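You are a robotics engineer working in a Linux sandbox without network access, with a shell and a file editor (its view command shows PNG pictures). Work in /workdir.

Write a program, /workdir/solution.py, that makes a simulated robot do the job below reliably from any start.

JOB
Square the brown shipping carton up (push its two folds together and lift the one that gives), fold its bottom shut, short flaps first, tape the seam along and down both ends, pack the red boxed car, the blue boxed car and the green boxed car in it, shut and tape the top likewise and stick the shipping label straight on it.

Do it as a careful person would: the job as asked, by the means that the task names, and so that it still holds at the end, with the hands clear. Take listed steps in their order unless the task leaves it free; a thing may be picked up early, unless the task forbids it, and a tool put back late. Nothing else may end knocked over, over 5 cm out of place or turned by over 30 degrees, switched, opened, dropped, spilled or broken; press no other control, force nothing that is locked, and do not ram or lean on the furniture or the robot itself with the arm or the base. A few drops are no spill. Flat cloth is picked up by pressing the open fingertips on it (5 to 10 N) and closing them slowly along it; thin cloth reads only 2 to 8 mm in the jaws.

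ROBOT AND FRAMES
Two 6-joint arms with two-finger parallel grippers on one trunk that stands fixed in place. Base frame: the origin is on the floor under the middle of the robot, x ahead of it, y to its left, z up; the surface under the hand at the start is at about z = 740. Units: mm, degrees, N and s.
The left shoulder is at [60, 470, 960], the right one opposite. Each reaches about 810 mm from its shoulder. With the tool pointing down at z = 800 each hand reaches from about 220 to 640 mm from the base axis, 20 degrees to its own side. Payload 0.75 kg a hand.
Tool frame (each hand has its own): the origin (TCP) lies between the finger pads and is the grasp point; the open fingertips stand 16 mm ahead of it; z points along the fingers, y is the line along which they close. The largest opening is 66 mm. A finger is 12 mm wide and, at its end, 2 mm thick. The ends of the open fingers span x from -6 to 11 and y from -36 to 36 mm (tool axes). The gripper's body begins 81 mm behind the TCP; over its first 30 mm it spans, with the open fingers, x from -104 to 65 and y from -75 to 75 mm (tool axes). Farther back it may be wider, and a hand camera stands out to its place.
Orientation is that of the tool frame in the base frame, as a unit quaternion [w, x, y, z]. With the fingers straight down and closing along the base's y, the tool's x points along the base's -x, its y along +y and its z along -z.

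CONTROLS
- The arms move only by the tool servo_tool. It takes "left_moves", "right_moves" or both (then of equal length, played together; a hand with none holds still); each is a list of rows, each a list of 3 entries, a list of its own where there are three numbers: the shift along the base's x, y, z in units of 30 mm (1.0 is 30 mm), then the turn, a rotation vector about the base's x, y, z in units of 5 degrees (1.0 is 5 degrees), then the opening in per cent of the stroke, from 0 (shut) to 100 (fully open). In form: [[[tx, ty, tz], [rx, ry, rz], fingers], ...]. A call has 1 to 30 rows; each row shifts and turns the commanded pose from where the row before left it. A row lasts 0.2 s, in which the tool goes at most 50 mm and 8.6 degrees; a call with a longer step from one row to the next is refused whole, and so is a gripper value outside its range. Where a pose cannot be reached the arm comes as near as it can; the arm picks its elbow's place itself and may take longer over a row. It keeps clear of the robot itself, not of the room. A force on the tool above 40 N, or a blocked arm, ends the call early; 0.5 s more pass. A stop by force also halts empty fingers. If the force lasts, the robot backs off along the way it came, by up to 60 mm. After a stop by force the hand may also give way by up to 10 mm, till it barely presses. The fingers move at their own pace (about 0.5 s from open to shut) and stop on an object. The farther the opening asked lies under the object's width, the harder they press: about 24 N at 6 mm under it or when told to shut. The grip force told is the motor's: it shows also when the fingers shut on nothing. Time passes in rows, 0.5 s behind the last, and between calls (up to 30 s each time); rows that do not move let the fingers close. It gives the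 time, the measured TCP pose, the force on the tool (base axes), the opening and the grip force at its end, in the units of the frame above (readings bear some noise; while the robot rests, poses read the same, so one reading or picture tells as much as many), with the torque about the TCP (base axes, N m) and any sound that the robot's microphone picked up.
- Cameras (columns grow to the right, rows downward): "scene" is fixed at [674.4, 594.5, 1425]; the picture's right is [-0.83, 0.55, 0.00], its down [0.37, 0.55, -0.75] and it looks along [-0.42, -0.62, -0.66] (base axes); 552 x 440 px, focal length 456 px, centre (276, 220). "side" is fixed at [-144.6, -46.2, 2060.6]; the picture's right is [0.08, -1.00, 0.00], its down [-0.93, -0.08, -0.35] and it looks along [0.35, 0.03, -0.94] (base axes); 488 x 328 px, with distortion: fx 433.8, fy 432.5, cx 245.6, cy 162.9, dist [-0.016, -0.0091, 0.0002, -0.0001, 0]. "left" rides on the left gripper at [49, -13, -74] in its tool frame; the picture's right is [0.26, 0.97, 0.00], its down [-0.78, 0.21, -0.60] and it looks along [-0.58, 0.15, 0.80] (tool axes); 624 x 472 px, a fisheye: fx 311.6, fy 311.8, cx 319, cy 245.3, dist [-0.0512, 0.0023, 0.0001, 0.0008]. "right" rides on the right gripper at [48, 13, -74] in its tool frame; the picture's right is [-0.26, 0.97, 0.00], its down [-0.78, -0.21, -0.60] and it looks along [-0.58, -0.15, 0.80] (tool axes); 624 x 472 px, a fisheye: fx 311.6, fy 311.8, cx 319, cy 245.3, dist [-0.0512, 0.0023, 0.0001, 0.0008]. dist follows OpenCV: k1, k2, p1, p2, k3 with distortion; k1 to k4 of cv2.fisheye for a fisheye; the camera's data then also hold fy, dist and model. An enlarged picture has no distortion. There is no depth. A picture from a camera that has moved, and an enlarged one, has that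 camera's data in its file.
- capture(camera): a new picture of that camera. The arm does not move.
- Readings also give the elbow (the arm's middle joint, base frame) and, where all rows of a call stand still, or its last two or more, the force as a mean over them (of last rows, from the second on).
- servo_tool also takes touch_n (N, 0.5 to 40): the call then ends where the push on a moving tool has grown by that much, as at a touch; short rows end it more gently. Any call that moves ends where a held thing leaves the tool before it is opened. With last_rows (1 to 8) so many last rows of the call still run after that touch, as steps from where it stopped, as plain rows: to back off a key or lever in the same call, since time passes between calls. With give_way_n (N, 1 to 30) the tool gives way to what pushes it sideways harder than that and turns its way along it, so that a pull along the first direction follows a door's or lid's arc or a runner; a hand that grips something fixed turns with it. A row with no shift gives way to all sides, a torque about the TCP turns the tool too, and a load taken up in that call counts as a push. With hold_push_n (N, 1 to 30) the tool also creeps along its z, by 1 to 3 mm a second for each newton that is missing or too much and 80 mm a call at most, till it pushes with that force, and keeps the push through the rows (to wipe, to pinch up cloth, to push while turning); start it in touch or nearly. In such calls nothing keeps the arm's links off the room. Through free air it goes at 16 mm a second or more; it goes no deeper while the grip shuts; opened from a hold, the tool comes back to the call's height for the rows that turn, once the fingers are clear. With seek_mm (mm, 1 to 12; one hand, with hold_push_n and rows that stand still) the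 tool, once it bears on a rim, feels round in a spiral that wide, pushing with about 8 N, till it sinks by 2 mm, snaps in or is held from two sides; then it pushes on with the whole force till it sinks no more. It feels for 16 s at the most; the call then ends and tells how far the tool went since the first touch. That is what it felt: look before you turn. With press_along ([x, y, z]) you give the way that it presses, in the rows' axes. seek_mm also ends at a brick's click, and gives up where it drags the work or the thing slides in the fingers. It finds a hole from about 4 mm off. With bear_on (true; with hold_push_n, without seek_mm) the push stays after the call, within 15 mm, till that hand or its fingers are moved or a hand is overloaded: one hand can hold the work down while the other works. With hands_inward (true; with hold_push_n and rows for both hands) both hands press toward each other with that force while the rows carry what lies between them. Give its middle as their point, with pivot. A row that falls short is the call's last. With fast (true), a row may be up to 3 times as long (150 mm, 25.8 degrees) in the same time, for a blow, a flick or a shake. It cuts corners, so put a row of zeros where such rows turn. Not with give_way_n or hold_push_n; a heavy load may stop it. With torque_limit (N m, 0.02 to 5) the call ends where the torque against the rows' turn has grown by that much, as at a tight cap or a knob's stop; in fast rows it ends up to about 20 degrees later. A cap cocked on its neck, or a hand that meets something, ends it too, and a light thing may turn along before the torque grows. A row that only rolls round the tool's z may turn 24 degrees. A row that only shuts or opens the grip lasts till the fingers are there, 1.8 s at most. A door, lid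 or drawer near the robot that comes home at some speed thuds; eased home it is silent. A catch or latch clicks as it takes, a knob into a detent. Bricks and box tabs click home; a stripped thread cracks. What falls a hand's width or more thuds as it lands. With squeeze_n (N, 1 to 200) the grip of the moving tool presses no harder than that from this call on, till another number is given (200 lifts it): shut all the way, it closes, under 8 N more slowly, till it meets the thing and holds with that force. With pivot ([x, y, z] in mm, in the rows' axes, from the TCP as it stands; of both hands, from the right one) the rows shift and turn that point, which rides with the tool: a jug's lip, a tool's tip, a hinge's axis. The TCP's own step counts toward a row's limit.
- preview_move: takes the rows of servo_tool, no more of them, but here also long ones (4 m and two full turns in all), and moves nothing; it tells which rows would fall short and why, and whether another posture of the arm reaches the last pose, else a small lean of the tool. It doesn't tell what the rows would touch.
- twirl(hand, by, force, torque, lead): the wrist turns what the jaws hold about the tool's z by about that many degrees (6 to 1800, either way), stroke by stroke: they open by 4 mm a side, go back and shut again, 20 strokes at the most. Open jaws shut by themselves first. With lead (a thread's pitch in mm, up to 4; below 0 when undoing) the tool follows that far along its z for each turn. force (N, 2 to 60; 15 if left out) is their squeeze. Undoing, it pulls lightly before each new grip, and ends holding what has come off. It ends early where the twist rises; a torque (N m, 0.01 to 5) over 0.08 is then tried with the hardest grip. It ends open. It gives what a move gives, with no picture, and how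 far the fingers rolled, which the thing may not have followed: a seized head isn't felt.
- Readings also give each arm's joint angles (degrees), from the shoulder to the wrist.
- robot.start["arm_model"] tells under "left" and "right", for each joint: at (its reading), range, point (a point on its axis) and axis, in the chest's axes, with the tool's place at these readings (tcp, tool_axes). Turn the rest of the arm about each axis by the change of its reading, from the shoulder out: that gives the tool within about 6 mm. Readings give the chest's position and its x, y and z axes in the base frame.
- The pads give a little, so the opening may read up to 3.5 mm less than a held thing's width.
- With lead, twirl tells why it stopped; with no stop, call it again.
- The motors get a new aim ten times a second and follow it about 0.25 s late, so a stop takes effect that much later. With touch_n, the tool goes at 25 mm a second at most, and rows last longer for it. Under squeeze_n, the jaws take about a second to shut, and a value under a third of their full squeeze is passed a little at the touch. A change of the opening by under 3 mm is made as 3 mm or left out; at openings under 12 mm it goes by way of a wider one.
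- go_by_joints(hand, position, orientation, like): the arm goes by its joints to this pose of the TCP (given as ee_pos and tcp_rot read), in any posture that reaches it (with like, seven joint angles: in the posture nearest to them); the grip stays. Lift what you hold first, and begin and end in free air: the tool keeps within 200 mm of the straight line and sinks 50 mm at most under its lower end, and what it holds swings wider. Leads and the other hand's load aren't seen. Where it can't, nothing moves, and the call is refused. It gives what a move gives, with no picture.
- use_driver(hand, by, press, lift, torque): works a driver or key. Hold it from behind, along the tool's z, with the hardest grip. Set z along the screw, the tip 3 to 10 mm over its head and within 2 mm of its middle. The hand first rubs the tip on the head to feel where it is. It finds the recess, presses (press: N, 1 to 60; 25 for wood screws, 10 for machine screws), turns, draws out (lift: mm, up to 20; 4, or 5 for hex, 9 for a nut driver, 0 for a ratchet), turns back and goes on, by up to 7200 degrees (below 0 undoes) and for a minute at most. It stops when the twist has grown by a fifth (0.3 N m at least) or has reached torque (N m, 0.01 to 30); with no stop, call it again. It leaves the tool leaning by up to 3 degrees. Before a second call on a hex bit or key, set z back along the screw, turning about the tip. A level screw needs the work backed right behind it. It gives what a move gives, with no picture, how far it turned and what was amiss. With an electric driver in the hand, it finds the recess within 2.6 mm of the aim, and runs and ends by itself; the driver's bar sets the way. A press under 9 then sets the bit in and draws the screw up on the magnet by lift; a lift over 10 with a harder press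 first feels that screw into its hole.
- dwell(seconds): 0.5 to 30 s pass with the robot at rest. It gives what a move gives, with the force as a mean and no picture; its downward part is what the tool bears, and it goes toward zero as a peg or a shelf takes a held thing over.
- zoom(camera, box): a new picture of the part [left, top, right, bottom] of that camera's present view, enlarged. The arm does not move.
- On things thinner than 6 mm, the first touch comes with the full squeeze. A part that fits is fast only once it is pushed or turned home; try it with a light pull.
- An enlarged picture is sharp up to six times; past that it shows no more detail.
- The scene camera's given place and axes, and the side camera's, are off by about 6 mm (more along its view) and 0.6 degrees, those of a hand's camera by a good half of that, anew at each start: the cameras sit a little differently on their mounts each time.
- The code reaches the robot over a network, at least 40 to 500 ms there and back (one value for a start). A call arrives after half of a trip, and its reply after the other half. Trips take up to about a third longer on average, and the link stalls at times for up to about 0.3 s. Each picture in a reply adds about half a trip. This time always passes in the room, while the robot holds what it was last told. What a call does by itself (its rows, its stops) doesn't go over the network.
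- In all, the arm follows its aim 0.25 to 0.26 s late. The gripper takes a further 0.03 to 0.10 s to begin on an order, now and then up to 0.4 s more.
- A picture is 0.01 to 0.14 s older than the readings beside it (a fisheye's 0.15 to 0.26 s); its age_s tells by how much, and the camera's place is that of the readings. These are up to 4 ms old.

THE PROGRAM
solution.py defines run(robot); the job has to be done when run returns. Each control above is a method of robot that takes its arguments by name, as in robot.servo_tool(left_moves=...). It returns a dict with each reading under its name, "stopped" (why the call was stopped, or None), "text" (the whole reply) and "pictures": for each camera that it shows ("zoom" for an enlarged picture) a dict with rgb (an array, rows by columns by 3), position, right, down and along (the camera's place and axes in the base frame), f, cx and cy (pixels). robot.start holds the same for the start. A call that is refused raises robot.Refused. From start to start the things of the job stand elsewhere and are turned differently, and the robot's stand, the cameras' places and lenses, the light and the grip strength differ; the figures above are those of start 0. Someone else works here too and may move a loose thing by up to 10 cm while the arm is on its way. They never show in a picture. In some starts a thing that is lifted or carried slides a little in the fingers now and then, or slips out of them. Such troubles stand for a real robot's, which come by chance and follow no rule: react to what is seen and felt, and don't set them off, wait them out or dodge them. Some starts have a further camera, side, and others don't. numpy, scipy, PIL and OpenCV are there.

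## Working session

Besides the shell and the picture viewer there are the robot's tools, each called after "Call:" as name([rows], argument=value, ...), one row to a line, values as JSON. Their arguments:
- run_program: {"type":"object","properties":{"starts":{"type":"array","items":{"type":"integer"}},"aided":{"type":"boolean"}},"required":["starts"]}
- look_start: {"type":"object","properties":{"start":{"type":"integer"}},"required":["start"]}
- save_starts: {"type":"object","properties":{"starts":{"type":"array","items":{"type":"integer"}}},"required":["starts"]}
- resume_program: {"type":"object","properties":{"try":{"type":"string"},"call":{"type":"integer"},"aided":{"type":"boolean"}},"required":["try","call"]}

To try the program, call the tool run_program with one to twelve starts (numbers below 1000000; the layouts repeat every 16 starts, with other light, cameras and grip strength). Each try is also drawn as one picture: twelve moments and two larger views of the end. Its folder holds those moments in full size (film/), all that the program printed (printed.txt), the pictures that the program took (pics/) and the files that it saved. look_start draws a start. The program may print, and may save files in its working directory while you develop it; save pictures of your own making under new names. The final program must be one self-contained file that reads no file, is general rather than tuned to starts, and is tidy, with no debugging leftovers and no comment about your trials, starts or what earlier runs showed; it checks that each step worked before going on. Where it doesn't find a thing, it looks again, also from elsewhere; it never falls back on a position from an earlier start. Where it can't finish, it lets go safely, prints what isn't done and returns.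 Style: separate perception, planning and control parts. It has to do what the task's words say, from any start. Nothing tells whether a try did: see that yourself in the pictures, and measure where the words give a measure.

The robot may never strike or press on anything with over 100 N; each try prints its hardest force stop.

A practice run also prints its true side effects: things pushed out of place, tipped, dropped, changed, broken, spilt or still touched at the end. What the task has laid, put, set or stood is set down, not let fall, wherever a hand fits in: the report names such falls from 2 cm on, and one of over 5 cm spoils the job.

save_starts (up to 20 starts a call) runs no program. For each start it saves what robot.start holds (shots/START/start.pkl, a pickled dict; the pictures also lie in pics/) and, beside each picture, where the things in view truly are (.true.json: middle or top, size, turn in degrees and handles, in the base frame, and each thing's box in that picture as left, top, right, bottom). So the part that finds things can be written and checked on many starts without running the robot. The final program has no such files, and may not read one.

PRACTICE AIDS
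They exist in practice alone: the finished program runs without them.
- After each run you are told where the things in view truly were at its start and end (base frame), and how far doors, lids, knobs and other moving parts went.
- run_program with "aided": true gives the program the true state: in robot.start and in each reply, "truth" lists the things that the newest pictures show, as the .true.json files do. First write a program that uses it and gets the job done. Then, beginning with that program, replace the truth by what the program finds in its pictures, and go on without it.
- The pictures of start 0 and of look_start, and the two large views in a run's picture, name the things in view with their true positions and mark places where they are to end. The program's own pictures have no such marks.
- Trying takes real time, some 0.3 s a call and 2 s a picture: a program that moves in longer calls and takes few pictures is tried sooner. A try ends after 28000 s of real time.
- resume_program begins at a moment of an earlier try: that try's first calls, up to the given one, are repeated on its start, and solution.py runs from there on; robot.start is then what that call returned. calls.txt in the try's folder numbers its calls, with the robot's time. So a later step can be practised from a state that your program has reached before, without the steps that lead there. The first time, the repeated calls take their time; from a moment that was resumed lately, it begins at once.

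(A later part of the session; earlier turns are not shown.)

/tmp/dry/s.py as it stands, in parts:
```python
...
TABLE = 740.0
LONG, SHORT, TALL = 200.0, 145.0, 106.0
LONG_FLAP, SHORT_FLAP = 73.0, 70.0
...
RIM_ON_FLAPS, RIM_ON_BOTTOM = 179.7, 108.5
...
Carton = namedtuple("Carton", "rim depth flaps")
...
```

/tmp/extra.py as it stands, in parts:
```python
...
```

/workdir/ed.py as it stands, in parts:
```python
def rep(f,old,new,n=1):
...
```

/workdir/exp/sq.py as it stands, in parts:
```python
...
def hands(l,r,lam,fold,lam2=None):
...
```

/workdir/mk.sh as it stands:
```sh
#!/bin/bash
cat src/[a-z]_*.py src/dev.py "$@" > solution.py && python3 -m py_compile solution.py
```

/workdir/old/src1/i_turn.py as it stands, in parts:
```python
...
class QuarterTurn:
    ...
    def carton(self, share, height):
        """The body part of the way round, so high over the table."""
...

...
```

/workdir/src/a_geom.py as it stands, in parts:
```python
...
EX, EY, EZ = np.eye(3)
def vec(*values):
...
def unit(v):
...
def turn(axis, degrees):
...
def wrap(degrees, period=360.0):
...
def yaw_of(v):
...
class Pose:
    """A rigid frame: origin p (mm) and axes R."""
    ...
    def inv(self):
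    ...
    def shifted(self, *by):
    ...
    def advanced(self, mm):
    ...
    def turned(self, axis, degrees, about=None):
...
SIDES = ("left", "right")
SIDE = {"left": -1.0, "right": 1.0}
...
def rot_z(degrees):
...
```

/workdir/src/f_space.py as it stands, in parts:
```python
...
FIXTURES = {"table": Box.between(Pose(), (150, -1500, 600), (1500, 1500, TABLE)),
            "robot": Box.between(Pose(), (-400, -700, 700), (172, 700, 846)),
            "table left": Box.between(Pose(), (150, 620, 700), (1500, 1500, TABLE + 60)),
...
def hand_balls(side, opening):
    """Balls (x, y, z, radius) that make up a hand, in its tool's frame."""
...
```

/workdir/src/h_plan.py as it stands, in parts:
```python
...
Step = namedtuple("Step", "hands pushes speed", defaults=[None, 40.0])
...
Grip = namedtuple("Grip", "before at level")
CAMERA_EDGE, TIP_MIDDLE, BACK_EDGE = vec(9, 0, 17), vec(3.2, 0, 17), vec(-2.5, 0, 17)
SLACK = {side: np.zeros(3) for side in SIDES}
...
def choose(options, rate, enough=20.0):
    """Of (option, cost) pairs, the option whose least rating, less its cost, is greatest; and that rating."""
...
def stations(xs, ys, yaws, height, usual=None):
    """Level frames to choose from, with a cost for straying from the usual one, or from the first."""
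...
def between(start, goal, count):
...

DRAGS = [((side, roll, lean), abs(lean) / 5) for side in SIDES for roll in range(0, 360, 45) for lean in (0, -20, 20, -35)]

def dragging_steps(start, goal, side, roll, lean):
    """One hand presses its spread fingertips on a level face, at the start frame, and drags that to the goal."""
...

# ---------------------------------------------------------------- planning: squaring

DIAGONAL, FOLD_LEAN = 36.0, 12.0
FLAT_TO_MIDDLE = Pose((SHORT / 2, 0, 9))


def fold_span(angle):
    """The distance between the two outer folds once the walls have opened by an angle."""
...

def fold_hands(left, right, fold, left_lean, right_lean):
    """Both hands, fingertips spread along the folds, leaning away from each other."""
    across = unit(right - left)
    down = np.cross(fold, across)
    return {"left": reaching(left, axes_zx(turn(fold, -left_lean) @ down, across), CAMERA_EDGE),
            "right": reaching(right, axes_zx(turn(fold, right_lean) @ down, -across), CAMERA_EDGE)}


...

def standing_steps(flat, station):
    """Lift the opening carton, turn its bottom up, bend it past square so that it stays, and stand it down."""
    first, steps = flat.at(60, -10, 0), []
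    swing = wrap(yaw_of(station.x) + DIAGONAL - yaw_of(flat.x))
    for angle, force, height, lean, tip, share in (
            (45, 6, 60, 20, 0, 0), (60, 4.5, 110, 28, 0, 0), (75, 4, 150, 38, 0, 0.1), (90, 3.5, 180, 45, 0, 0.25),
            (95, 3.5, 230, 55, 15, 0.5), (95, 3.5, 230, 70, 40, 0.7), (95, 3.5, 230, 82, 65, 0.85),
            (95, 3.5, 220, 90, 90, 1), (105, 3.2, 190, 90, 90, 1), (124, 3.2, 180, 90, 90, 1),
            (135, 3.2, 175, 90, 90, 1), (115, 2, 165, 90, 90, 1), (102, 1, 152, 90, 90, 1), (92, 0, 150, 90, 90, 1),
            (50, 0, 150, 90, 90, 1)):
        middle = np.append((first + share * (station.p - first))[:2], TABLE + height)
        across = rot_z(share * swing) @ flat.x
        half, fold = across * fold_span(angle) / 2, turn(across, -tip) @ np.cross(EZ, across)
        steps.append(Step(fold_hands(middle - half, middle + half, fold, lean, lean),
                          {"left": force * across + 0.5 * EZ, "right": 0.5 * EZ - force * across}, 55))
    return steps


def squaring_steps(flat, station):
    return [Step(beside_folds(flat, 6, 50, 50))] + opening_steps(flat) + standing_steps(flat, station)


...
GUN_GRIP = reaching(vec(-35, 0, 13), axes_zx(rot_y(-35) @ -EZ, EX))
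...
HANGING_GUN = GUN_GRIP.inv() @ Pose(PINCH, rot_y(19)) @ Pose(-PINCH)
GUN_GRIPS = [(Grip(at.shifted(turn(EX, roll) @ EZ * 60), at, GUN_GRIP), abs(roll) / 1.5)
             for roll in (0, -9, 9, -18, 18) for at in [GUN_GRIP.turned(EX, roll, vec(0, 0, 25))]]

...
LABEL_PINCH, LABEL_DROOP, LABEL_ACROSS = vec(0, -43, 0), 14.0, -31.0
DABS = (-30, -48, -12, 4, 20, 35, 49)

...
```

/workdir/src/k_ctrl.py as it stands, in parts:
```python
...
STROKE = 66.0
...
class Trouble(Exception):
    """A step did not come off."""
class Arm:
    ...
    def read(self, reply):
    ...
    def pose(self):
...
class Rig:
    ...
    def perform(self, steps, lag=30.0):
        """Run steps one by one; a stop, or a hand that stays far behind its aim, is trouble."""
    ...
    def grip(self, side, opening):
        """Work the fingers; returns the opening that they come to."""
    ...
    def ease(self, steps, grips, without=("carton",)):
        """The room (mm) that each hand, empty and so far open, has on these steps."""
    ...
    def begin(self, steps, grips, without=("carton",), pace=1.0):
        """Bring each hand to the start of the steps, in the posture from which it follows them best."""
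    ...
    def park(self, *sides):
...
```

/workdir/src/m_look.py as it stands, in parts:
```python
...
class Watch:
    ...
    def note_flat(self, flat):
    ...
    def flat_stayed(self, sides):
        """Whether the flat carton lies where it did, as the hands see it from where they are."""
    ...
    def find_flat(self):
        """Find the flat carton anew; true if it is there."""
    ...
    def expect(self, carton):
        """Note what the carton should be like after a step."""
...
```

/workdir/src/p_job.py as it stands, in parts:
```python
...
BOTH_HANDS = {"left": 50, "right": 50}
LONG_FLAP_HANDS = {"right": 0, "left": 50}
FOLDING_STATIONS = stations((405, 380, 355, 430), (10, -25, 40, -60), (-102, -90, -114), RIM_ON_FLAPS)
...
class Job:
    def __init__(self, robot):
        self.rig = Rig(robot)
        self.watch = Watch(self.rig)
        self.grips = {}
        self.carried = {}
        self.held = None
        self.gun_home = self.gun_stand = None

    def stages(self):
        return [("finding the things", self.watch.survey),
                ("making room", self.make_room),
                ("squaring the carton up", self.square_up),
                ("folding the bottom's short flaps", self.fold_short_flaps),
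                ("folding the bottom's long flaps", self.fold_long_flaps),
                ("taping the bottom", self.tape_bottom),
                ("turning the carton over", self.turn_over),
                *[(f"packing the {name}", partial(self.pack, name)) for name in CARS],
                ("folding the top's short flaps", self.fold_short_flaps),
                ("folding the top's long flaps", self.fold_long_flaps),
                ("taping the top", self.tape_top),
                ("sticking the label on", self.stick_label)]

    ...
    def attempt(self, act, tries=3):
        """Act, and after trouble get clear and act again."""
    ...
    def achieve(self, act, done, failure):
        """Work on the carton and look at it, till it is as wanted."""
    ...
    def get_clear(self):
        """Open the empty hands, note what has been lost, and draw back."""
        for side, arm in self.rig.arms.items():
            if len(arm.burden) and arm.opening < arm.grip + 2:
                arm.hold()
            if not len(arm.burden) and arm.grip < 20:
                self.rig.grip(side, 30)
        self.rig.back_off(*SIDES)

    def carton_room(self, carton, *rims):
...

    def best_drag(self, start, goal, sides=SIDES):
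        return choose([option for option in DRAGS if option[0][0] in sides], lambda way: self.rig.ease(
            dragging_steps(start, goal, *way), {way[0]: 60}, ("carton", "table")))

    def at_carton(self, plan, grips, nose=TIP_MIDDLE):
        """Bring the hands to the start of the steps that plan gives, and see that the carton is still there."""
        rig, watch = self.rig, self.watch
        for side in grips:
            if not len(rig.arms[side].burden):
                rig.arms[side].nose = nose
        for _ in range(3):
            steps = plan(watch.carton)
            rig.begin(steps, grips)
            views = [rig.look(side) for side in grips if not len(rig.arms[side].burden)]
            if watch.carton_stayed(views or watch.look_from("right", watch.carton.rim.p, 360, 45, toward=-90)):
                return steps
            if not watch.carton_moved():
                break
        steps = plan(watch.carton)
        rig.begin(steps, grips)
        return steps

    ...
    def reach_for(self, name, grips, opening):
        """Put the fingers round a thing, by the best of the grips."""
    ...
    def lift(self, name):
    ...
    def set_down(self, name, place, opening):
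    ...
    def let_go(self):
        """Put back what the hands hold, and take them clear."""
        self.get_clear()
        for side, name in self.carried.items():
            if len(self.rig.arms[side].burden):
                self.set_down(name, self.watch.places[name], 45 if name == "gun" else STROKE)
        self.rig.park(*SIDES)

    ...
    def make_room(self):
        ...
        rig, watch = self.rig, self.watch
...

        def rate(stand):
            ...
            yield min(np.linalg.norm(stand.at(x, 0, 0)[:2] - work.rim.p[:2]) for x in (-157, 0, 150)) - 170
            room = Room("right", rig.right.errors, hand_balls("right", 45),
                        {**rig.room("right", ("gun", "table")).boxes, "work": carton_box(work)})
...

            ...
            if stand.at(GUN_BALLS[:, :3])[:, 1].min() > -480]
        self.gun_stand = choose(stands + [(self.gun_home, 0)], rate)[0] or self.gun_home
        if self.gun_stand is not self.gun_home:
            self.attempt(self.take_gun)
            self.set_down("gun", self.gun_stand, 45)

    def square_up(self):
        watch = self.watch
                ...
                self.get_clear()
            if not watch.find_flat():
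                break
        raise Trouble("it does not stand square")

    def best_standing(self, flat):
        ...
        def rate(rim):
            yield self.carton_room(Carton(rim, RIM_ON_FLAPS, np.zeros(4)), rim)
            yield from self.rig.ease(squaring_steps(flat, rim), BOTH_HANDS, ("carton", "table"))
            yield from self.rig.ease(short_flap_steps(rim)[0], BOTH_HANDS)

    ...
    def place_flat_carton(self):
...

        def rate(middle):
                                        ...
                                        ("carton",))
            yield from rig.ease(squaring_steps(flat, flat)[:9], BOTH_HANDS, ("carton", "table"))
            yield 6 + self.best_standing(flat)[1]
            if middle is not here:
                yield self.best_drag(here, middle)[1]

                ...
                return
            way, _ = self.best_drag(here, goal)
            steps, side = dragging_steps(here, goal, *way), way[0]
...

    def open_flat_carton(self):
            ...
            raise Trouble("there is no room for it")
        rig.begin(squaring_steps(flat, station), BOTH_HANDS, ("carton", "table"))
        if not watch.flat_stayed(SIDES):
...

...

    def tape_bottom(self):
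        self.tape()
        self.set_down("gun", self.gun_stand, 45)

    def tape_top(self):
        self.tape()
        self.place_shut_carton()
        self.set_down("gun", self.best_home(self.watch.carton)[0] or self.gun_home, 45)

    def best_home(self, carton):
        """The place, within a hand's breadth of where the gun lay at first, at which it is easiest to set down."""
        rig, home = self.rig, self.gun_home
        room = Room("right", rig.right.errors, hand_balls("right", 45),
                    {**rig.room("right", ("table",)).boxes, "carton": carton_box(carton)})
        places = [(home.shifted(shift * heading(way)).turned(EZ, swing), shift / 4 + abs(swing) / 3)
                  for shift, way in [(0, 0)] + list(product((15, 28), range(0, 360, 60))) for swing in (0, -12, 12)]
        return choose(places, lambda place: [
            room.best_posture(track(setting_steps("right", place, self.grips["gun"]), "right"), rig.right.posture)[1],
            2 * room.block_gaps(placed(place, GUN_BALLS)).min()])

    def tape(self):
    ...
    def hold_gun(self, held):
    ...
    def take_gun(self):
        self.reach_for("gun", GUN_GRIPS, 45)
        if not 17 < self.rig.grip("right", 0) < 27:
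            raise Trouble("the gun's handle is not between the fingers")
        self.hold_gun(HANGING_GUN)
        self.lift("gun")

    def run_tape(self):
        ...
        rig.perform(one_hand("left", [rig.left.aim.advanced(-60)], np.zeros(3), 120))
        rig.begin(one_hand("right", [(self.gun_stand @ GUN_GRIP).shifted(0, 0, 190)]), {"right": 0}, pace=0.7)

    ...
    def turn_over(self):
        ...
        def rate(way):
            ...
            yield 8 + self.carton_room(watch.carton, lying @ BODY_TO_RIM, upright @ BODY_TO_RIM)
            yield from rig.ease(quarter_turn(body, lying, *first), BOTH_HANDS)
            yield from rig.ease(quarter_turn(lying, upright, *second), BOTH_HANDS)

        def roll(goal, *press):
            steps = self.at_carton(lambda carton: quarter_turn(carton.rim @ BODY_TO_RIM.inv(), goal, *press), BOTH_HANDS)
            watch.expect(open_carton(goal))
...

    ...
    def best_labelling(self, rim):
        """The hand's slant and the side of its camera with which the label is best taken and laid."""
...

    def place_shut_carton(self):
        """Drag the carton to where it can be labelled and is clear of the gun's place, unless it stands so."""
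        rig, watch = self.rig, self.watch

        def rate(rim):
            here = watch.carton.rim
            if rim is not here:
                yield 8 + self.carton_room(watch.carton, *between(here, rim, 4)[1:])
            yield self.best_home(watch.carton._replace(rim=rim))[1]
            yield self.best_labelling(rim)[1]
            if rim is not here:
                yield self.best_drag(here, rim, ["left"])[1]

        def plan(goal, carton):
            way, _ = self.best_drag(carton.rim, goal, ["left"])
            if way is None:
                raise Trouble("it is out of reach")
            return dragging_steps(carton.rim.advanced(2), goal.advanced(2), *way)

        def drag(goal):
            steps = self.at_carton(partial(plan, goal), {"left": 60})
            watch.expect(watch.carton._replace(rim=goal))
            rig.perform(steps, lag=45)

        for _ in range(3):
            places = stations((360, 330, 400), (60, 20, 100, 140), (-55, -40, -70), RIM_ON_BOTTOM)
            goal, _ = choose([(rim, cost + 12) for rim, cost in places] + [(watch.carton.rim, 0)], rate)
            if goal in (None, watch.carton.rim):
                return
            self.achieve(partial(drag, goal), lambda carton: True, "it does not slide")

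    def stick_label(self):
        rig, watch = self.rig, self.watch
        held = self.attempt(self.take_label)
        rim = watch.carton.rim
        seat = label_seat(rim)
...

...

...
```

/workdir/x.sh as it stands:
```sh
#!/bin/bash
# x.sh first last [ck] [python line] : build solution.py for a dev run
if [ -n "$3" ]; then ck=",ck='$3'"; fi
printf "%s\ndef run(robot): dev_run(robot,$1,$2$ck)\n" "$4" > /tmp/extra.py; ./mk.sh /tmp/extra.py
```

```bash
cd /workdir; cat > /tmp/e.py <<'E'
from ed import *
P='src/p_job.py'; H='src/h_plan.py'
rep('src/f_space.py','(172, 700, 846)','(178, 700, 848)')
between(H,'DRAGS = [','# ---------------------------------------------------------------- planning: squaring','''def dragging_steps(start, goal, spot, lean):
    """Both hands press on a level face, at a spot and opposite it, and drag the face's frame to a goal."""
    spots = {side: SIDE[side] * spot for side in SIDES}
    path = [fold_hands(frame.at(spots["left"]), frame.at(spots["right"]), np.cross(EZ, frame.R @ unit(spot)), lean, lean,
                       BACK_EDGE) for frame in between(start, goal, 4)]
    ways = {side: goal.at(spots[side]) - start.at(spots[side]) for side in SIDES}
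    pressing = {side: -5 * EZ for side in SIDES}
    dragging = {side: 2.5 * way / max(np.linalg.norm(way), 15) - 5 * EZ for side, way in ways.items()}
    above = [{side: pose.shifted(0, 0, 45) for side, pose in hands.items()} for hands in (path[0], path[-1])]
    return [Step(above[0], SLACK), Step(path[0], SLACK), Step(path[0], pressing), Step(path[0], dragging),
            *[Step(hands, dragging) for hands in path[1:]], Step(path[-1], pressing), Step(path[-1], SLACK), Step(above[1])]


''')
rep(H,'''def fold_hands(left, right, fold, left_lean, right_lean):''','''def fold_hands(left, right, fold, left_lean, right_lean, nose=CAMERA_EDGE):''')
rep(H,'''@ down, across), CAMERA_EDGE),''','''@ down, across), nose),''')
rep(H,'''@ down, -across), CAMERA_EDGE)}''','''@ down, -across), nose)}''')
between(H,'def standing_steps','def squaring_steps','''def hanging_depth(angle, tip):
    """How far the opened carton reaches below the hands, once they have tipped it by an angle."""
    corner = LONG * SHORT * np.sin(np.radians(angle)) / fold_span(angle) + 3
    return (TALL / 2 + LONG_FLAP + 10) * np.sin(np.radians(tip)) + corner * np.cos(np.radians(tip))


def lifting_point(flat):
    return flat.at(60, -10, 0)


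def standing_steps(flat, station):
    """Turn the opening carton's bottom up just over the table, bend it past square so that it stays, and stand it down."""
    first, steps = lifting_point(flat), []
    swing = wrap(yaw_of(station.x) + DIAGONAL - yaw_of(flat.x))
    for angle, force, clear, lean, tip, share in (
            (45, 6, -7, 20, 0, 0), (60, 4.5, 14, 28, 0, 0), (75, 4, 16, 38, 0, 0.1), (85, 3.8, 16, 45, 0, 0.25),
            (90, 3.8, 16, 55, 15, 0.5), (95, 3.8, 16, 70, 40, 0.7), (100, 3.8, 16, 82, 65, 0.85),
            (105, 3.6, 22, 90, 90, 1), (124, 3.4, 20, 90, 90, 1), (135, 3.2, 20, 90, 90, 1), (115, 2, 16, 90, 90, 1),
            (102, 1, 10, 90, 90, 1), (92, 0, 8, 90, 90, 1), (50, 0, 10, 90, 90, 1)):
        middle = np.append((first + share * (station.p - first))[:2], TABLE + clear + hanging_depth(angle, tip))
        across = rot_z(share * swing) @ flat.x
        half, fold = across * fold_span(angle) / 2, turn(across, -tip) @ np.cross(EZ, across)
        steps.append(Step(fold_hands(middle - half, middle + half, fold, lean, lean),
                          {"left": force * across + 0.5 * EZ, "right": 0.5 * EZ - force * across}, 55))
    return steps


''')
rep(H,'''GUN_GRIPS = [(Grip(at.shifted(turn(EX, roll) @ EZ * 60), at, GUN_GRIP), abs(roll) / 1.5)
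             for roll in (0, -9, 9, -18, 18) for at in [GUN_GRIP.turned(EX, roll, vec(0, 0, 25))]]''',
'''GUN_OPENING = 50
GUN_GRIPS = [(Grip(at.shifted(turn(EX, roll) @ EZ * 60), at, GUN_GRIP), abs(roll) / 1.5)
             for roll in (0, -9, 9, -18, 18, -27, 27)
             for at in [GUN_GRIP.turned(EX, roll, vec(0, 0, 25)).shifted(0, 0, max(0, abs(roll) - 18) / 3)]]''')

rep(P,'''LONG_FLAP_HANDS =''','''# Two fingertips on one side and one on the other all bear, however the hands are aligned.
THREE_POINTS = {"left": 50, "right": 14}
DRAGGING_HANDS = {"left": 14, "right": 14}
LONG_FLAP_HANDS =''')
rep(P,'''        self.gun_home = self.gun_stand = None
''','''        self.gun_home = self.gun_stand = None
        self.gun_is_home = True
''')
rep(P,'''                ("sticking the label on", self.stick_label)]''','''                ("sticking the label on", self.stick_label),
                ("putting the gun back", self.return_gun)]''')
rep(P,'''            if not len(arm.burden) and arm.grip < 20:
                self.rig.grip(side, 30)''','''            if not len(arm.burden) and arm.grip < max(10, arm.opening - 2):
                self.rig.grip(side, arm.opening + 25)''')
between(P,'    def best_drag','    def at_carton','''    def best_drag(self, start, goal, spots):
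        return choose([((spot, lean), abs(lean - 20) / 5) for spot in spots for lean in (20, 10, 32, 45)],
                      lambda way: self.rig.ease(dragging_steps(start, goal, *way), DRAGGING_HANDS, ("carton", "table")))

''')
rep(P,'''self.set_down(name, self.watch.places[name], 45 if name == "gun" else STROKE)''','''self.set_down(name, self.watch.places[name], GUN_OPENING if name == "gun" else STROKE)''')
rep(P,'''            self.attempt(self.take_gun)
            self.set_down("gun", self.gun_stand, 45)

    def square_up''','''            self.attempt(self.take_gun)
            self.lay_gun_down(self.gun_stand)

    def square_up''')
rep(P,'''        self.gun_stand = choose(stands + [(self.gun_home, 0)], rate)[0] or self.gun_home
        if self.gun_stand is not self.gun_home:''','''        stand, _ = choose(stands + [(self.gun_home, 0)], rate)
        if stand not in (None, self.gun_home):
            self.gun_stand = stand''')
rep(P,'''            self.lay_gun_down(self.gun_stand)
''','''            self.lay_gun_down(stand)
''')
rep(P,'''            yield self.carton_room(Carton(rim, RIM_ON_FLAPS, np.zeros(4)), rim)
            yield from self.rig.ease(squaring_steps(flat, rim), BOTH_HANDS, ("carton", "table"))''','''            first = Pose(np.append(lifting_point(flat)[:2], rim.p[2]), rim.R)
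            yield self.carton_room(Carton(rim, RIM_ON_FLAPS, np.zeros(4)), *between(first, rim, 3)[1:])
            yield from self.rig.ease(squaring_steps(flat, rim), THREE_POINTS, ("carton", "table"))''')
rep(P,'''[:9], BOTH_HANDS, ("carton", "table"))''','''[:9], THREE_POINTS, ("carton", "table"))''')
rep(P,'''                yield self.best_drag(here, middle)[1]''','''                yield self.best_drag(here, middle, FLAT_SPOTS)[1]''')
between(P,'''            way, _ = self.best_drag(here, goal)''','''            if not watch.find_flat():
                raise''','''            steps = dragging_steps(here, goal, *self.best_drag(here, goal, FLAT_SPOTS)[0])
            for arm in rig.arms.values():
                arm.nose = BACK_EDGE
            rig.begin(steps, DRAGGING_HANDS, ("carton", "table"))
            if watch.flat_stayed(SIDES):
                rig.perform(steps, lag=40)
                watch.note_flat(goal @ FLAT_TO_MIDDLE.inv())
''')
rep(P,'''rig.begin(squaring_steps(flat, station), BOTH_HANDS,''','''rig.begin(squaring_steps(flat, station), THREE_POINTS,''')
rep(H,'''FLAT_TO_MIDDLE = Pose((SHORT / 2, 0, 9))
''','''FLAT_TO_MIDDLE = Pose((SHORT / 2, 0, 9))
FLAT_SPOTS = [vec(120, 0, 0), vec(90, 0, 0), vec(105, -40, 0), vec(105, 40, 0)]
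''')
between(P,'    def tape_bottom','    def best_home','''    def tape_bottom(self):
        self.tape()
        self.lay_gun_down(self.gun_stand or self.gun_home)

    def tape_top(self):
        self.tape()
        home, room = self.best_home(self.watch.carton)
        self.lay_gun_down(home if room > 6 else self.gun_stand or self.gun_home)

    def return_gun(self):
        if not self.gun_is_home:
            self.attempt(self.take_gun)
            self.lay_gun_down(self.best_home(self.watch.carton)[0] or self.gun_home)
        self.rig.park(*SIDES)

    def lay_gun_down(self, place):
        self.set_down("gun", place, GUN_OPENING)
        self.gun_is_home = place is not self.gun_stand

''')
rep(P,'''product((15, 28), range(0, 360, 60))) for swing in (0, -12, 12)]''','''product((15, 30), range(0, 360, 60))) for swing in (0, -9, 9, -18, 18)]''')
rep(P,'''        self.reach_for("gun", GUN_GRIPS, 45)
        if not 17 < self.rig.grip("right", 0) < 27:
            raise Trouble("the gun's handle is not between the fingers")
        self.hold_gun(HANGING_GUN)
        self.lift("gun")
''','''        self.reach_for("gun", GUN_GRIPS, GUN_OPENING)
        if self.gun_is_home:
            self.gun_home = self.watch.places["gun"]
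        if not 17 < self.rig.grip("right", 0) < 36:
            raise Trouble("the gun's handle is not between the fingers")
        self.gun_is_home = False
        self.hold_gun(HANGING_GUN)
        self.lift("gun")
        if not 17 < self.rig.right.opening < 27:
            self.set_down("gun", self.watch.places["gun"], GUN_OPENING)
            raise Trouble("the gun sits askew between the fingers")
''')
rep(P,'''[(self.gun_stand @ GUN_GRIP).shifted(0, 0, 190)]''','''[(watch.places["gun"] @ GUN_GRIP).shifted(0, 0, 190)]''')
rep(P,'''hand_balls("right", 45),''','''hand_balls("right", GUN_OPENING),''',3)
rep(P,'''*first), BOTH_HANDS)''','''*first), THREE_POINTS)''')
rep(P,'''*second), BOTH_HANDS)''','''*second), THREE_POINTS)''')
rep(P,'''goal, *press), BOTH_HANDS)''','''goal, *press), THREE_POINTS)''')
between(P,'    def place_shut_carton','    def stick_label','''    def place_shut_carton(self):
        """Drag the carton to where it can be labelled and is clear of the gun's place, unless it stands so."""
        rig, watch = self.rig, self.watch

        def rate(rim):
            here = watch.carton.rim
            if rim is not here:
                yield 8 + self.carton_room(watch.carton, *between(here, rim, 4)[1:])
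            if not self.gun_is_home:
                yield self.best_home(watch.carton._replace(rim=rim))[1]
            yield self.best_labelling(rim)[1]
            if rim is not here:
                yield self.best_drag(here, rim, TOP_SPOTS)[1]

        def plan(goal, carton):
            way, _ = self.best_drag(carton.rim, goal, TOP_SPOTS)
            if way is None:
                raise Trouble("it is out of reach")
            return dragging_steps(carton.rim.advanced(2), goal.advanced(2), *way)

        def drag(goal):
            steps = self.at_carton(partial(plan, goal), DRAGGING_HANDS, BACK_EDGE)
            watch.expect(watch.carton._replace(rim=goal))
            rig.perform(steps, lag=40)

        for _ in range(3):
            places = stations((360, 330, 400), (60, 20, 100, 140), (-55, -40, -70), RIM_ON_BOTTOM)
            goal, _ = choose([(rim, cost + 12) for rim, cost in places] + [(watch.carton.rim, 0)], rate)
            if goal in (None, watch.carton.rim):
                return
            self.achieve(partial(drag, goal), lambda carton: True, "it does not slide")

''')
rep(P,'''        held = self.attempt(self.take_label)
''','''        self.place_shut_carton()
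        held = self.attempt(self.take_label)
''')
rep(H,'''DABS = (''','''TOP_SPOTS = [vec(72, -48, 0), vec(82, -20, 0)]
DABS = (''')
E
PYTHONPATH=. python3 /tmp/e.py; cat ed.py; cat dr.sh; sed -n 1,200p dry.py | head -120
```

```text
def rep(f,old,new,n=1):
    p='/workdir/src/'+f; s=open(p).read()
    assert s.count(old)>=1, (f,'missing',old[:60])
    assert n==0 or s.count(old)==n, (f,'count',s.count(old),old[:60])
    open(p,'w').write(s.replace(old,new))
def between(f,a,b,new):
    p='/workdir/src/'+f; s=open(p).read(); assert s.count(a)==1,(f,s.count(a),a); i=s.index(a); j=s.index(b,i+1) if b else len(s)
    open(p,'w').write(s[:i]+new+s[j:])
#!/bin/bash
# dr.sh a b [cut] [flags] : dry runs on two cores
m=$(( ($1+$2)/2 )); export OMP_NUM_THREADS=1 OPENBLAS_NUM_THREADS=1; python3 dry.py $1:$m $4 > /tmp/d1.txt & python3 dry.py $m:$2 $4 > /tmp/d2.txt; wait; cat /tmp/d1.txt /tmp/d2.txt | cut -c1-${3:-330} | head -90
"""kinematic dry run of the job in stored layouts: python3 dry.py 0 1 2 [-v]"""
import sys,os,glob,pickle,time,traceback,json,numpy as np
SRC=''.join(open(f).read() for f in sorted(glob.glob('/workdir/src/[a-z]_*.py')))+open('/workdir/src/dev.py').read()
os.makedirs('/tmp/dry',exist_ok=True); open('/tmp/dry/s.py','w').write(SRC); os.chdir('/tmp/dry')
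LAY=pickle.load(open('/workdir/layouts.pkl','rb')); V='-v' in sys.argv
def one(s):
    G={}; exec(compile(SRC,'/tmp/dry/s.py','exec'),G); globals().update({k:G[k] for k in('Pose','rot_z','vec','iv','Watch','Rig','SIDES')}); G['DRY']=True; out=[]
    G['log']=lambda *a: out.append(' '.join(map(str,a)))
    L={k:Pose(v[:3],rot_z(v[3])) for k,v in LAY[s%16].items()}
    if s>=16:
        rng=np.random.default_rng(s)
        for k in L:
            if k!='leaflet' and rng.random()<.35:
                for _ in range(50):
                    P=L[k].shifted(G['heading'](rng.uniform(0,360))*rng.uniform(30,100)); bx=lambda n,f:[G['flat_box'](f)] if n=='flat' else list((G['leaflet_boxes'] if n=='leaflet' else G['THINGS'][n].boxes)(f).values())
                    room=G['Room']('left',None,None,{f'{n}{i}':b for n in L if n!=k for i,b in enumerate(bx(n,L[n]))}); B=np.concatenate([b.balls() for b in bx(k,P)])
                    if room.block_gaps(B).min()>15 and B[:,0].min()>190 and abs(B[:,1]).max()<520: out.append(f'  moved {k} {iv(P.p)}'); L[k]=P; break
    class Mock:
        class Refused(Exception): pass
        def __init__(m): m.t=0; m.q={k:G['rest_joints'](k) for k in SIDES}; m.o={k:66 for k in SIDES}; m.warn={}; m.start=m.reply(); m.start['pictures']={}
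        def reply(m):
            r={'stopped':None,'text':'heard: rip','clock':round(m.t)}
            for k,q in m.q.items():
                T=G['arm_chain'](k,q)[2]; r.update({k+'_ee_pos':T.p,k+'_tcp_rot':G['to_quat'](T.R),k+'_joint angles':np.insert(q,2,0),k+'_ft_force':[0,0,0],k+'_opening':m.o[k]})
            return r
        def servo_tool(m,**kw):
            m.t+=.8+.2*len(kw.get('left_moves',kw.get('right_moves'))); rig=G['J'].rig; fr=[f.name for f in traceback.extract_stack()]
            for k,a in rig.arms.items():
                if k+'_moves' not in kw: continue
                q=m.q[k]=a.posture; m.o[k]=max(a.grip,50 if ('take_car' in fr or a.load) and k=='left' else 22 if k=='right' and('take_gun' in fr or a.load) else 2)
                room=rig.room(k,('carton','table')); g=room.gaps(q); nm=(room.names+['arm'])[g.argmin()]
                who=[f for f in fr if f in dir(G['Job']) or f in('fold','roll','slide')][-1]
                if g.min()<3 and not('reach_for' in fr or 'take_gun' in fr or 'stick_label' in fr and 'feeder' in nm or 'take_car' in fr or 'set_down' in fr and nm.startswith(('gun','red','blue','green'))) and (k,nm,who) not in m.warn: m.warn[k,nm,who]=1; out.append(f'  WARN {who} {k} {nm} {g.min():.0f}')
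            return m.reply()
        def dwell(m,seconds): m.t+=seconds; return m.reply()
        def go_by_joints(m,hand,like,**k):
            m.t+=3; m.q[hand]=np.delete(like,2)
            if len(G['J'].rig.arms[hand].burden): out.append(f'  WARN swing while holding {hand}')
            return m.reply()
    def survey(w):
        w.note_flat(L['flat']); w.note('leaflet',L['leaflet'],G['leaflet_boxes'])
        for n in G['THINGS']: w.note(n,L[n])
    Watch.find_flat=lambda w:[w.rig.park(k) for k in SIDES]
    def find(w,n):
        L[n]=w.places[n]
        if not w.look_from(G['THINGS'][n].side,L[n].p,G['THINGS'][n].distance,62): out.append('  WARN no view of '+n)
        w.note(n,L[n]); return L[n]
    Watch.survey=survey; Watch.find=find; Watch.flat_stayed=Watch.stayed=Watch.carton_stayed=lambda *a:True; G['mean_vote']=lambda v,*a:(v or out.append('  WARN no view '+a[0])) and 1 or 0; Watch.in_hand=lambda w,s,sh,held,*a:held
    Rig.look=lambda rig,c:type('V',(),dict(pose=rig.arms[c].pose@G['hand_camera'](c)))
    G['fit_carton']=lambda views,e:(e,0,1 if len(views)>1 else 0); G['fit_on_table']=lambda v,s,f,*a:G['Fit'](f,0,1)
    G['agreement']=lambda *a:1
    m=Mock(); t0=time.time()
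    try: G['dev_run'](m)
    except Exception: out.append(''.join(traceback.format_exc().splitlines(True)[-9:]))
    out=[l for i,l in enumerate(out) if V or l not in out[:i]]; tr=[i for i,l in enumerate(out) if 'TROUBLE' in l]; out=out if V or not tr else out[:tr[0]+1]+out[-1:]
    if V: print('\n'.join(out))
    else: print(s,f'{m.t:.0f}s cpu{time.time()-t0:.0f}',' '.join(l.split(None,2)[2].replace(' ',':') for l in out if l.startswith('  chose') and '-c' in sys.argv),*['\n   '+l.strip() for l in out if not l.startswith(('  chose','STAGE','   grip','END','    !'))],flush=True)
for a in sys.argv[1:]:
    if a[0]!='-':
        for s in (range(*map(int,a.split(':'))) if ':' in a else [int(a)]): one(s)Traceback (most recent call last):
  File "/tmp/e.py", line 3, in <module>
    rep('src/f_space.py','(172, 700, 846)','(178, 700, 848)')
    ~~~^^^^^^^^^^^^^^^^^^^^^^^^^^^^^^^^^^^^^^^^^^^^^^^^^^^^^^
  File "/workdir/ed.py", line 2, in rep
    p='/workdir/src/'+f; s=open(p).read()
                           ~~~~^^^
FileNotFoundError: [Errno 2] No such file or directory: '/workdir/src/src/f_space.py'
```

```bash
cd /workdir; sed -i "s#'src/#'#g" /tmp/e.py; python3 - <<'E'
s=open('/tmp/e.py').read()
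s=s.replace('''            self.gun_home = self.watch.places["gun"]
        if not 17 < self.rig.grip("right", 0) < 36:
            raise Trouble("the gun's handle is not between the fingers")
        self.gun_is_home = False
''','''            self.gun_home, self.gun_is_home = self.watch.places["gun"], False
        if not 17 < self.rig.grip("right", 0) < 36:
            raise Trouble("the gun's handle is not between the fingers")
''')
open('/tmp/e.py','w').write(s)
E
PYTHONPATH=. python3 /tmp/e.py && time ./dr.sh 0 16 420 -c
```

```text
0 1206s cpu74 (295,-335,740)-70:4 (410,10,749)-95:1 (380,-20,749)-105:9 (355,40,920)-102:3 (355,40,920)-102:20 (345,-35,920)-24:20 [(405,15,740)-8:-1]:17 (405,15,848)-8:15 G(33,-2,19)(5,2,-9):-7 G(3,-3,19)(0,3,-10):0 (435,325,762)85:20 (405,15,848)-8:17 (405,15,848)-8:20 (380,10,848)-102:20 (360,-35,848)-24:19 (360,-35,848)-24:20 (360,-35,848)-24:20 [18:1]:20 
   rated make_room (295,-335,740)-70 32 25 23 4 
   tight set_down right 4 2 feeder label step0.5 (58,20,123,-30,63,-32) 
   rated place_flat_carton (410,10,749)-95 1 2 4 4 18 
   rated best_standing (355,40,920)-102 57 3 4 29 29 
   tight open_flat_carton left 3 4 robot step19.0 (40,32,151,154,93,84) 
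   tight open_flat_carton right 4 5 feeder body step20.0 (21,50,88,88,92,137) 
   rated best_grip G(33,-2,19)(5,2,-9) -7 
   rated best_grip G(3,-3,19)(0,3,-10) 0 
   tight reach_for left 0 -1 robot step1.2 (48,15,127,12,49,124)
1 1146s cpu39 (365,-335,740)-50:20 (479,-5,749)-103:14 (430,-25,920)-102:20 (430,-25,920)-102:20 (345,-35,920)-24:20 [(405,-15,740)-8:-1]:18 (405,10,848)-115:20 (405,10,848)-102:20 (360,-35,848)-24:19 (360,-35,848)-24:20 (360,-35,848)-24:13 [12:-1]:13
2 1225s cpu58 (365,-335,740)-50:20 (410,100,749)-75:14 (430,-60,920)-102:20 (430,-60,920)-102:20 (345,-35,920)-24:20 [(405,-15,740)-8:-1]:18 (405,10,848)-115:20 (405,10,848)-102:20 (360,-15,848)-24:19 (360,-15,848)-24:20 (330,20,848)-40:15 (330,20,848)-40:20 [0:1]:20
3 1147s cpu56 (380,-399,740)-74:20 (380,-50,749)-75:12 (380,-50,749)-75:14 (430,10,920)-102:19 (430,10,920)-102:20 (345,-35,920)-24:19 (345,-35,920)-24:20 [(405,-15,740)-8:-1]:18 (405,10,848)-115:20 (405,10,848)-102:20 (360,-35,848)-24:19 (360,-35,848)-24:20 (360,-35,848)-24:11 [12:-1]:11
4 1125s cpu53 (400,-335,740)-50:20 (377,34,749)-105:14 (430,40,920)-114:20 (430,40,920)-114:20 (345,-35,920)-24:20 [(405,-15,740)6:-1]:20 (405,-15,848)6:13 (405,-15,848)6:20 (405,10,848)-102:20 (360,-35,848)-24:19 (360,-35,848)-24:20 (360,-35,848)-24:14 [12:1]:14
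5 1153s cpu71 (376,-446,740)-80:20 (410,-80,749)-115:13 (405,10,920)-102:13 (405,10,920)-102:20 (345,-35,920)-24:20 [(405,-45,740)-8:-1]:18 (405,10,848)-115:20 (405,10,848)-102:20 (360,-35,848)-24:19 (360,-35,848)-24:20 (360,-35,848)-24:20 [18:1]:20
6 1190s cpu70 (365,-335,740)-50:20 (364,57,749)-71:12 (405,-60,920)-102:12 (405,-60,920)-102:20 (345,-35,920)-24:20 [(405,-15,740)-8:-1]:18 (405,10,848)-115:20 (405,10,848)-102:20 (360,-35,848)-24:19 (360,-35,848)-24:20 (330,20,848)-40:10 (330,20,848)-40:20 [0:1]:20
7 1137s cpu35 (299,-399,740)-68:5 (487,-20,749)-98:14 (430,10,920)-102:19 (430,10,920)-102:20 (345,-35,920)-24:19 (345,-35,920)-24:20 [(365,-15,740)-8:-1]:18 (365,-15,848)-8:15 G(33,0,19)(5,0,-9):-16 (300,370,762)-101:20 (365,-15,848)-8:20 (405,10,848)-102:20 (360,-35,848)-24:19 (360,-35,848)-24:20 (360,-35,848)-24:20 [18:1]:20 
   rated best_grip G(33,0,19)(5,0,-9) -16
8 1194s cpu43 (365,-335,740)-50:20 (380,-20,749)-95:14 (405,-25,920)-114:11 (405,-25,920)-114:20 (345,-35,920)-24:20 [(405,-15,740)-8:-1]:18 (405,10,848)-115:20 (405,10,848)-102:20 (360,-35,848)-24:19 (360,-35,848)-24:20 (360,-35,848)-24:20 [18:1]:20
9 1182s cpu45 (365,-335,740)-50:20 (410,10,749)-75:14 (430,40,920)-114:17 (430,40,920)-114:20 (345,-35,920)-24:20 [(405,-15,740)-8:-1]:18 (405,10,848)-115:20 (405,10,848)-102:20 (360,-35,848)-24:19 (360,-35,848)-24:20 (360,-35,848)-24:13 [12:1]:13
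10 1169s cpu42 (365,-335,740)-50:19 (382,-16,749)-90:13 (355,-60,920)-114:7 (355,-60,920)-114:20 (345,-35,920)-24:20 [(405,-15,740)-8:-1]:18 (405,10,848)-115:20 None:-inf (570,325,762)-142:20 (405,10,848)-102:20 (360,-35,848)-24:19 (360,-35,848)-24:20 (360,-35,848)-24:19 [24:-1]:19 
   rated best_grip G(-33,0,19)(-5,0,-9) -inf 
   rated best_grip G(33,0,19)(5,0,-9) -inf
11 1182s cpu37 (365,-335,740)-50:20 (450,-19,749)-96:14 (430,10,920)-102:18 (430,10,920)-102:20 (345,-35,920)-24:19 (345,-35,920)-24:20 [(405,-15,740)-8:-1]:18 (405,10,848)-115:20 None:-inf (570,235,762)-168:20 (405,10,848)-102:20 (360,-35,848)-24:19 (360,-35,848)-24:20 (360,-35,848)-24:20 [18:1]:20 
   rated best_grip G(-33,0,19)(-5,0,-9) -inf 
   rated best_grip G(33,0,19)(5,0,-9) -inf
12 1178s cpu46 (365,-370,740)-30:7 (365,-77,749)-97:9 (405,10,920)-102:7 (405,10,920)-102:20 (330,-55,920)-24:20 G(-47,0,25)(6,0,-8):7 [(385,-15,740)-8:-1]:18 (370,-20,848)10:20 G(-33,2,19)(-5,-2,-9):6 (405,10,848)-102:20 (360,-35,848)-24:19 (360,-35,848)-24:20 G(-47,0,25)(6,0,-8):8 (360,-35,848)-24:20 [18:1]:20
13 1214s cpu70 (365,-335,740)-50:20 (428,86,749)-115:8 (380,-60,920)-114:7 (380,-60,920)-114:20 (330,-35,920)-30:13 (330,-35,920)-30:16 [(365,15,740)-8:-1]:13 (370,10,848)10:20 (380,10,848)-102:20 (360,5,848)-24:14 (360,5,848)-24:15 (330,20,848)-40:16 (330,20,848)-40:19 [6:1]:19
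14 1135s cpu59 (293,-317,740)-73:4 (347,40,749)-101:11 (405,40,920)-102:11 (405,40,920)-102:20 (345,-35,920)-24:20 [(385,-15,740)6:-1]:17 (385,-15,848)6:20 G(33,0,19)(5,0,-9):-5 (570,190,762)-98:20 (405,10,848)-102:20 (360,-35,848)-24:19 (360,-35,848)-24:20 (360,-35,848)-24:17 [18:1]:17 
   rated make_room (293,-317,740)-73 112 86 4 7 
   rated best_grip G(33,0,19)(5,0,-9) -5
15 1151s cpu54 (435,-335,740)-110:20 (441,74,749)-103:9 (405,10,920)-102:8 (405,10,920)-102:20 (345,-35,920)-24:20 [(385,-15,740)-8:-1]:18 (405,10,848)-115:20 (405,10,848)-102:20 (360,-35,848)-24:19 (360,-35,848)-24:20 (360,-35,848)-24:19 [12:1]:19
real	7m37.640s
user	14m8.291s
sys	0m0.550s
```

```bash
cd /workdir; ./x.sh 0 99
```

```text
(no output)
```

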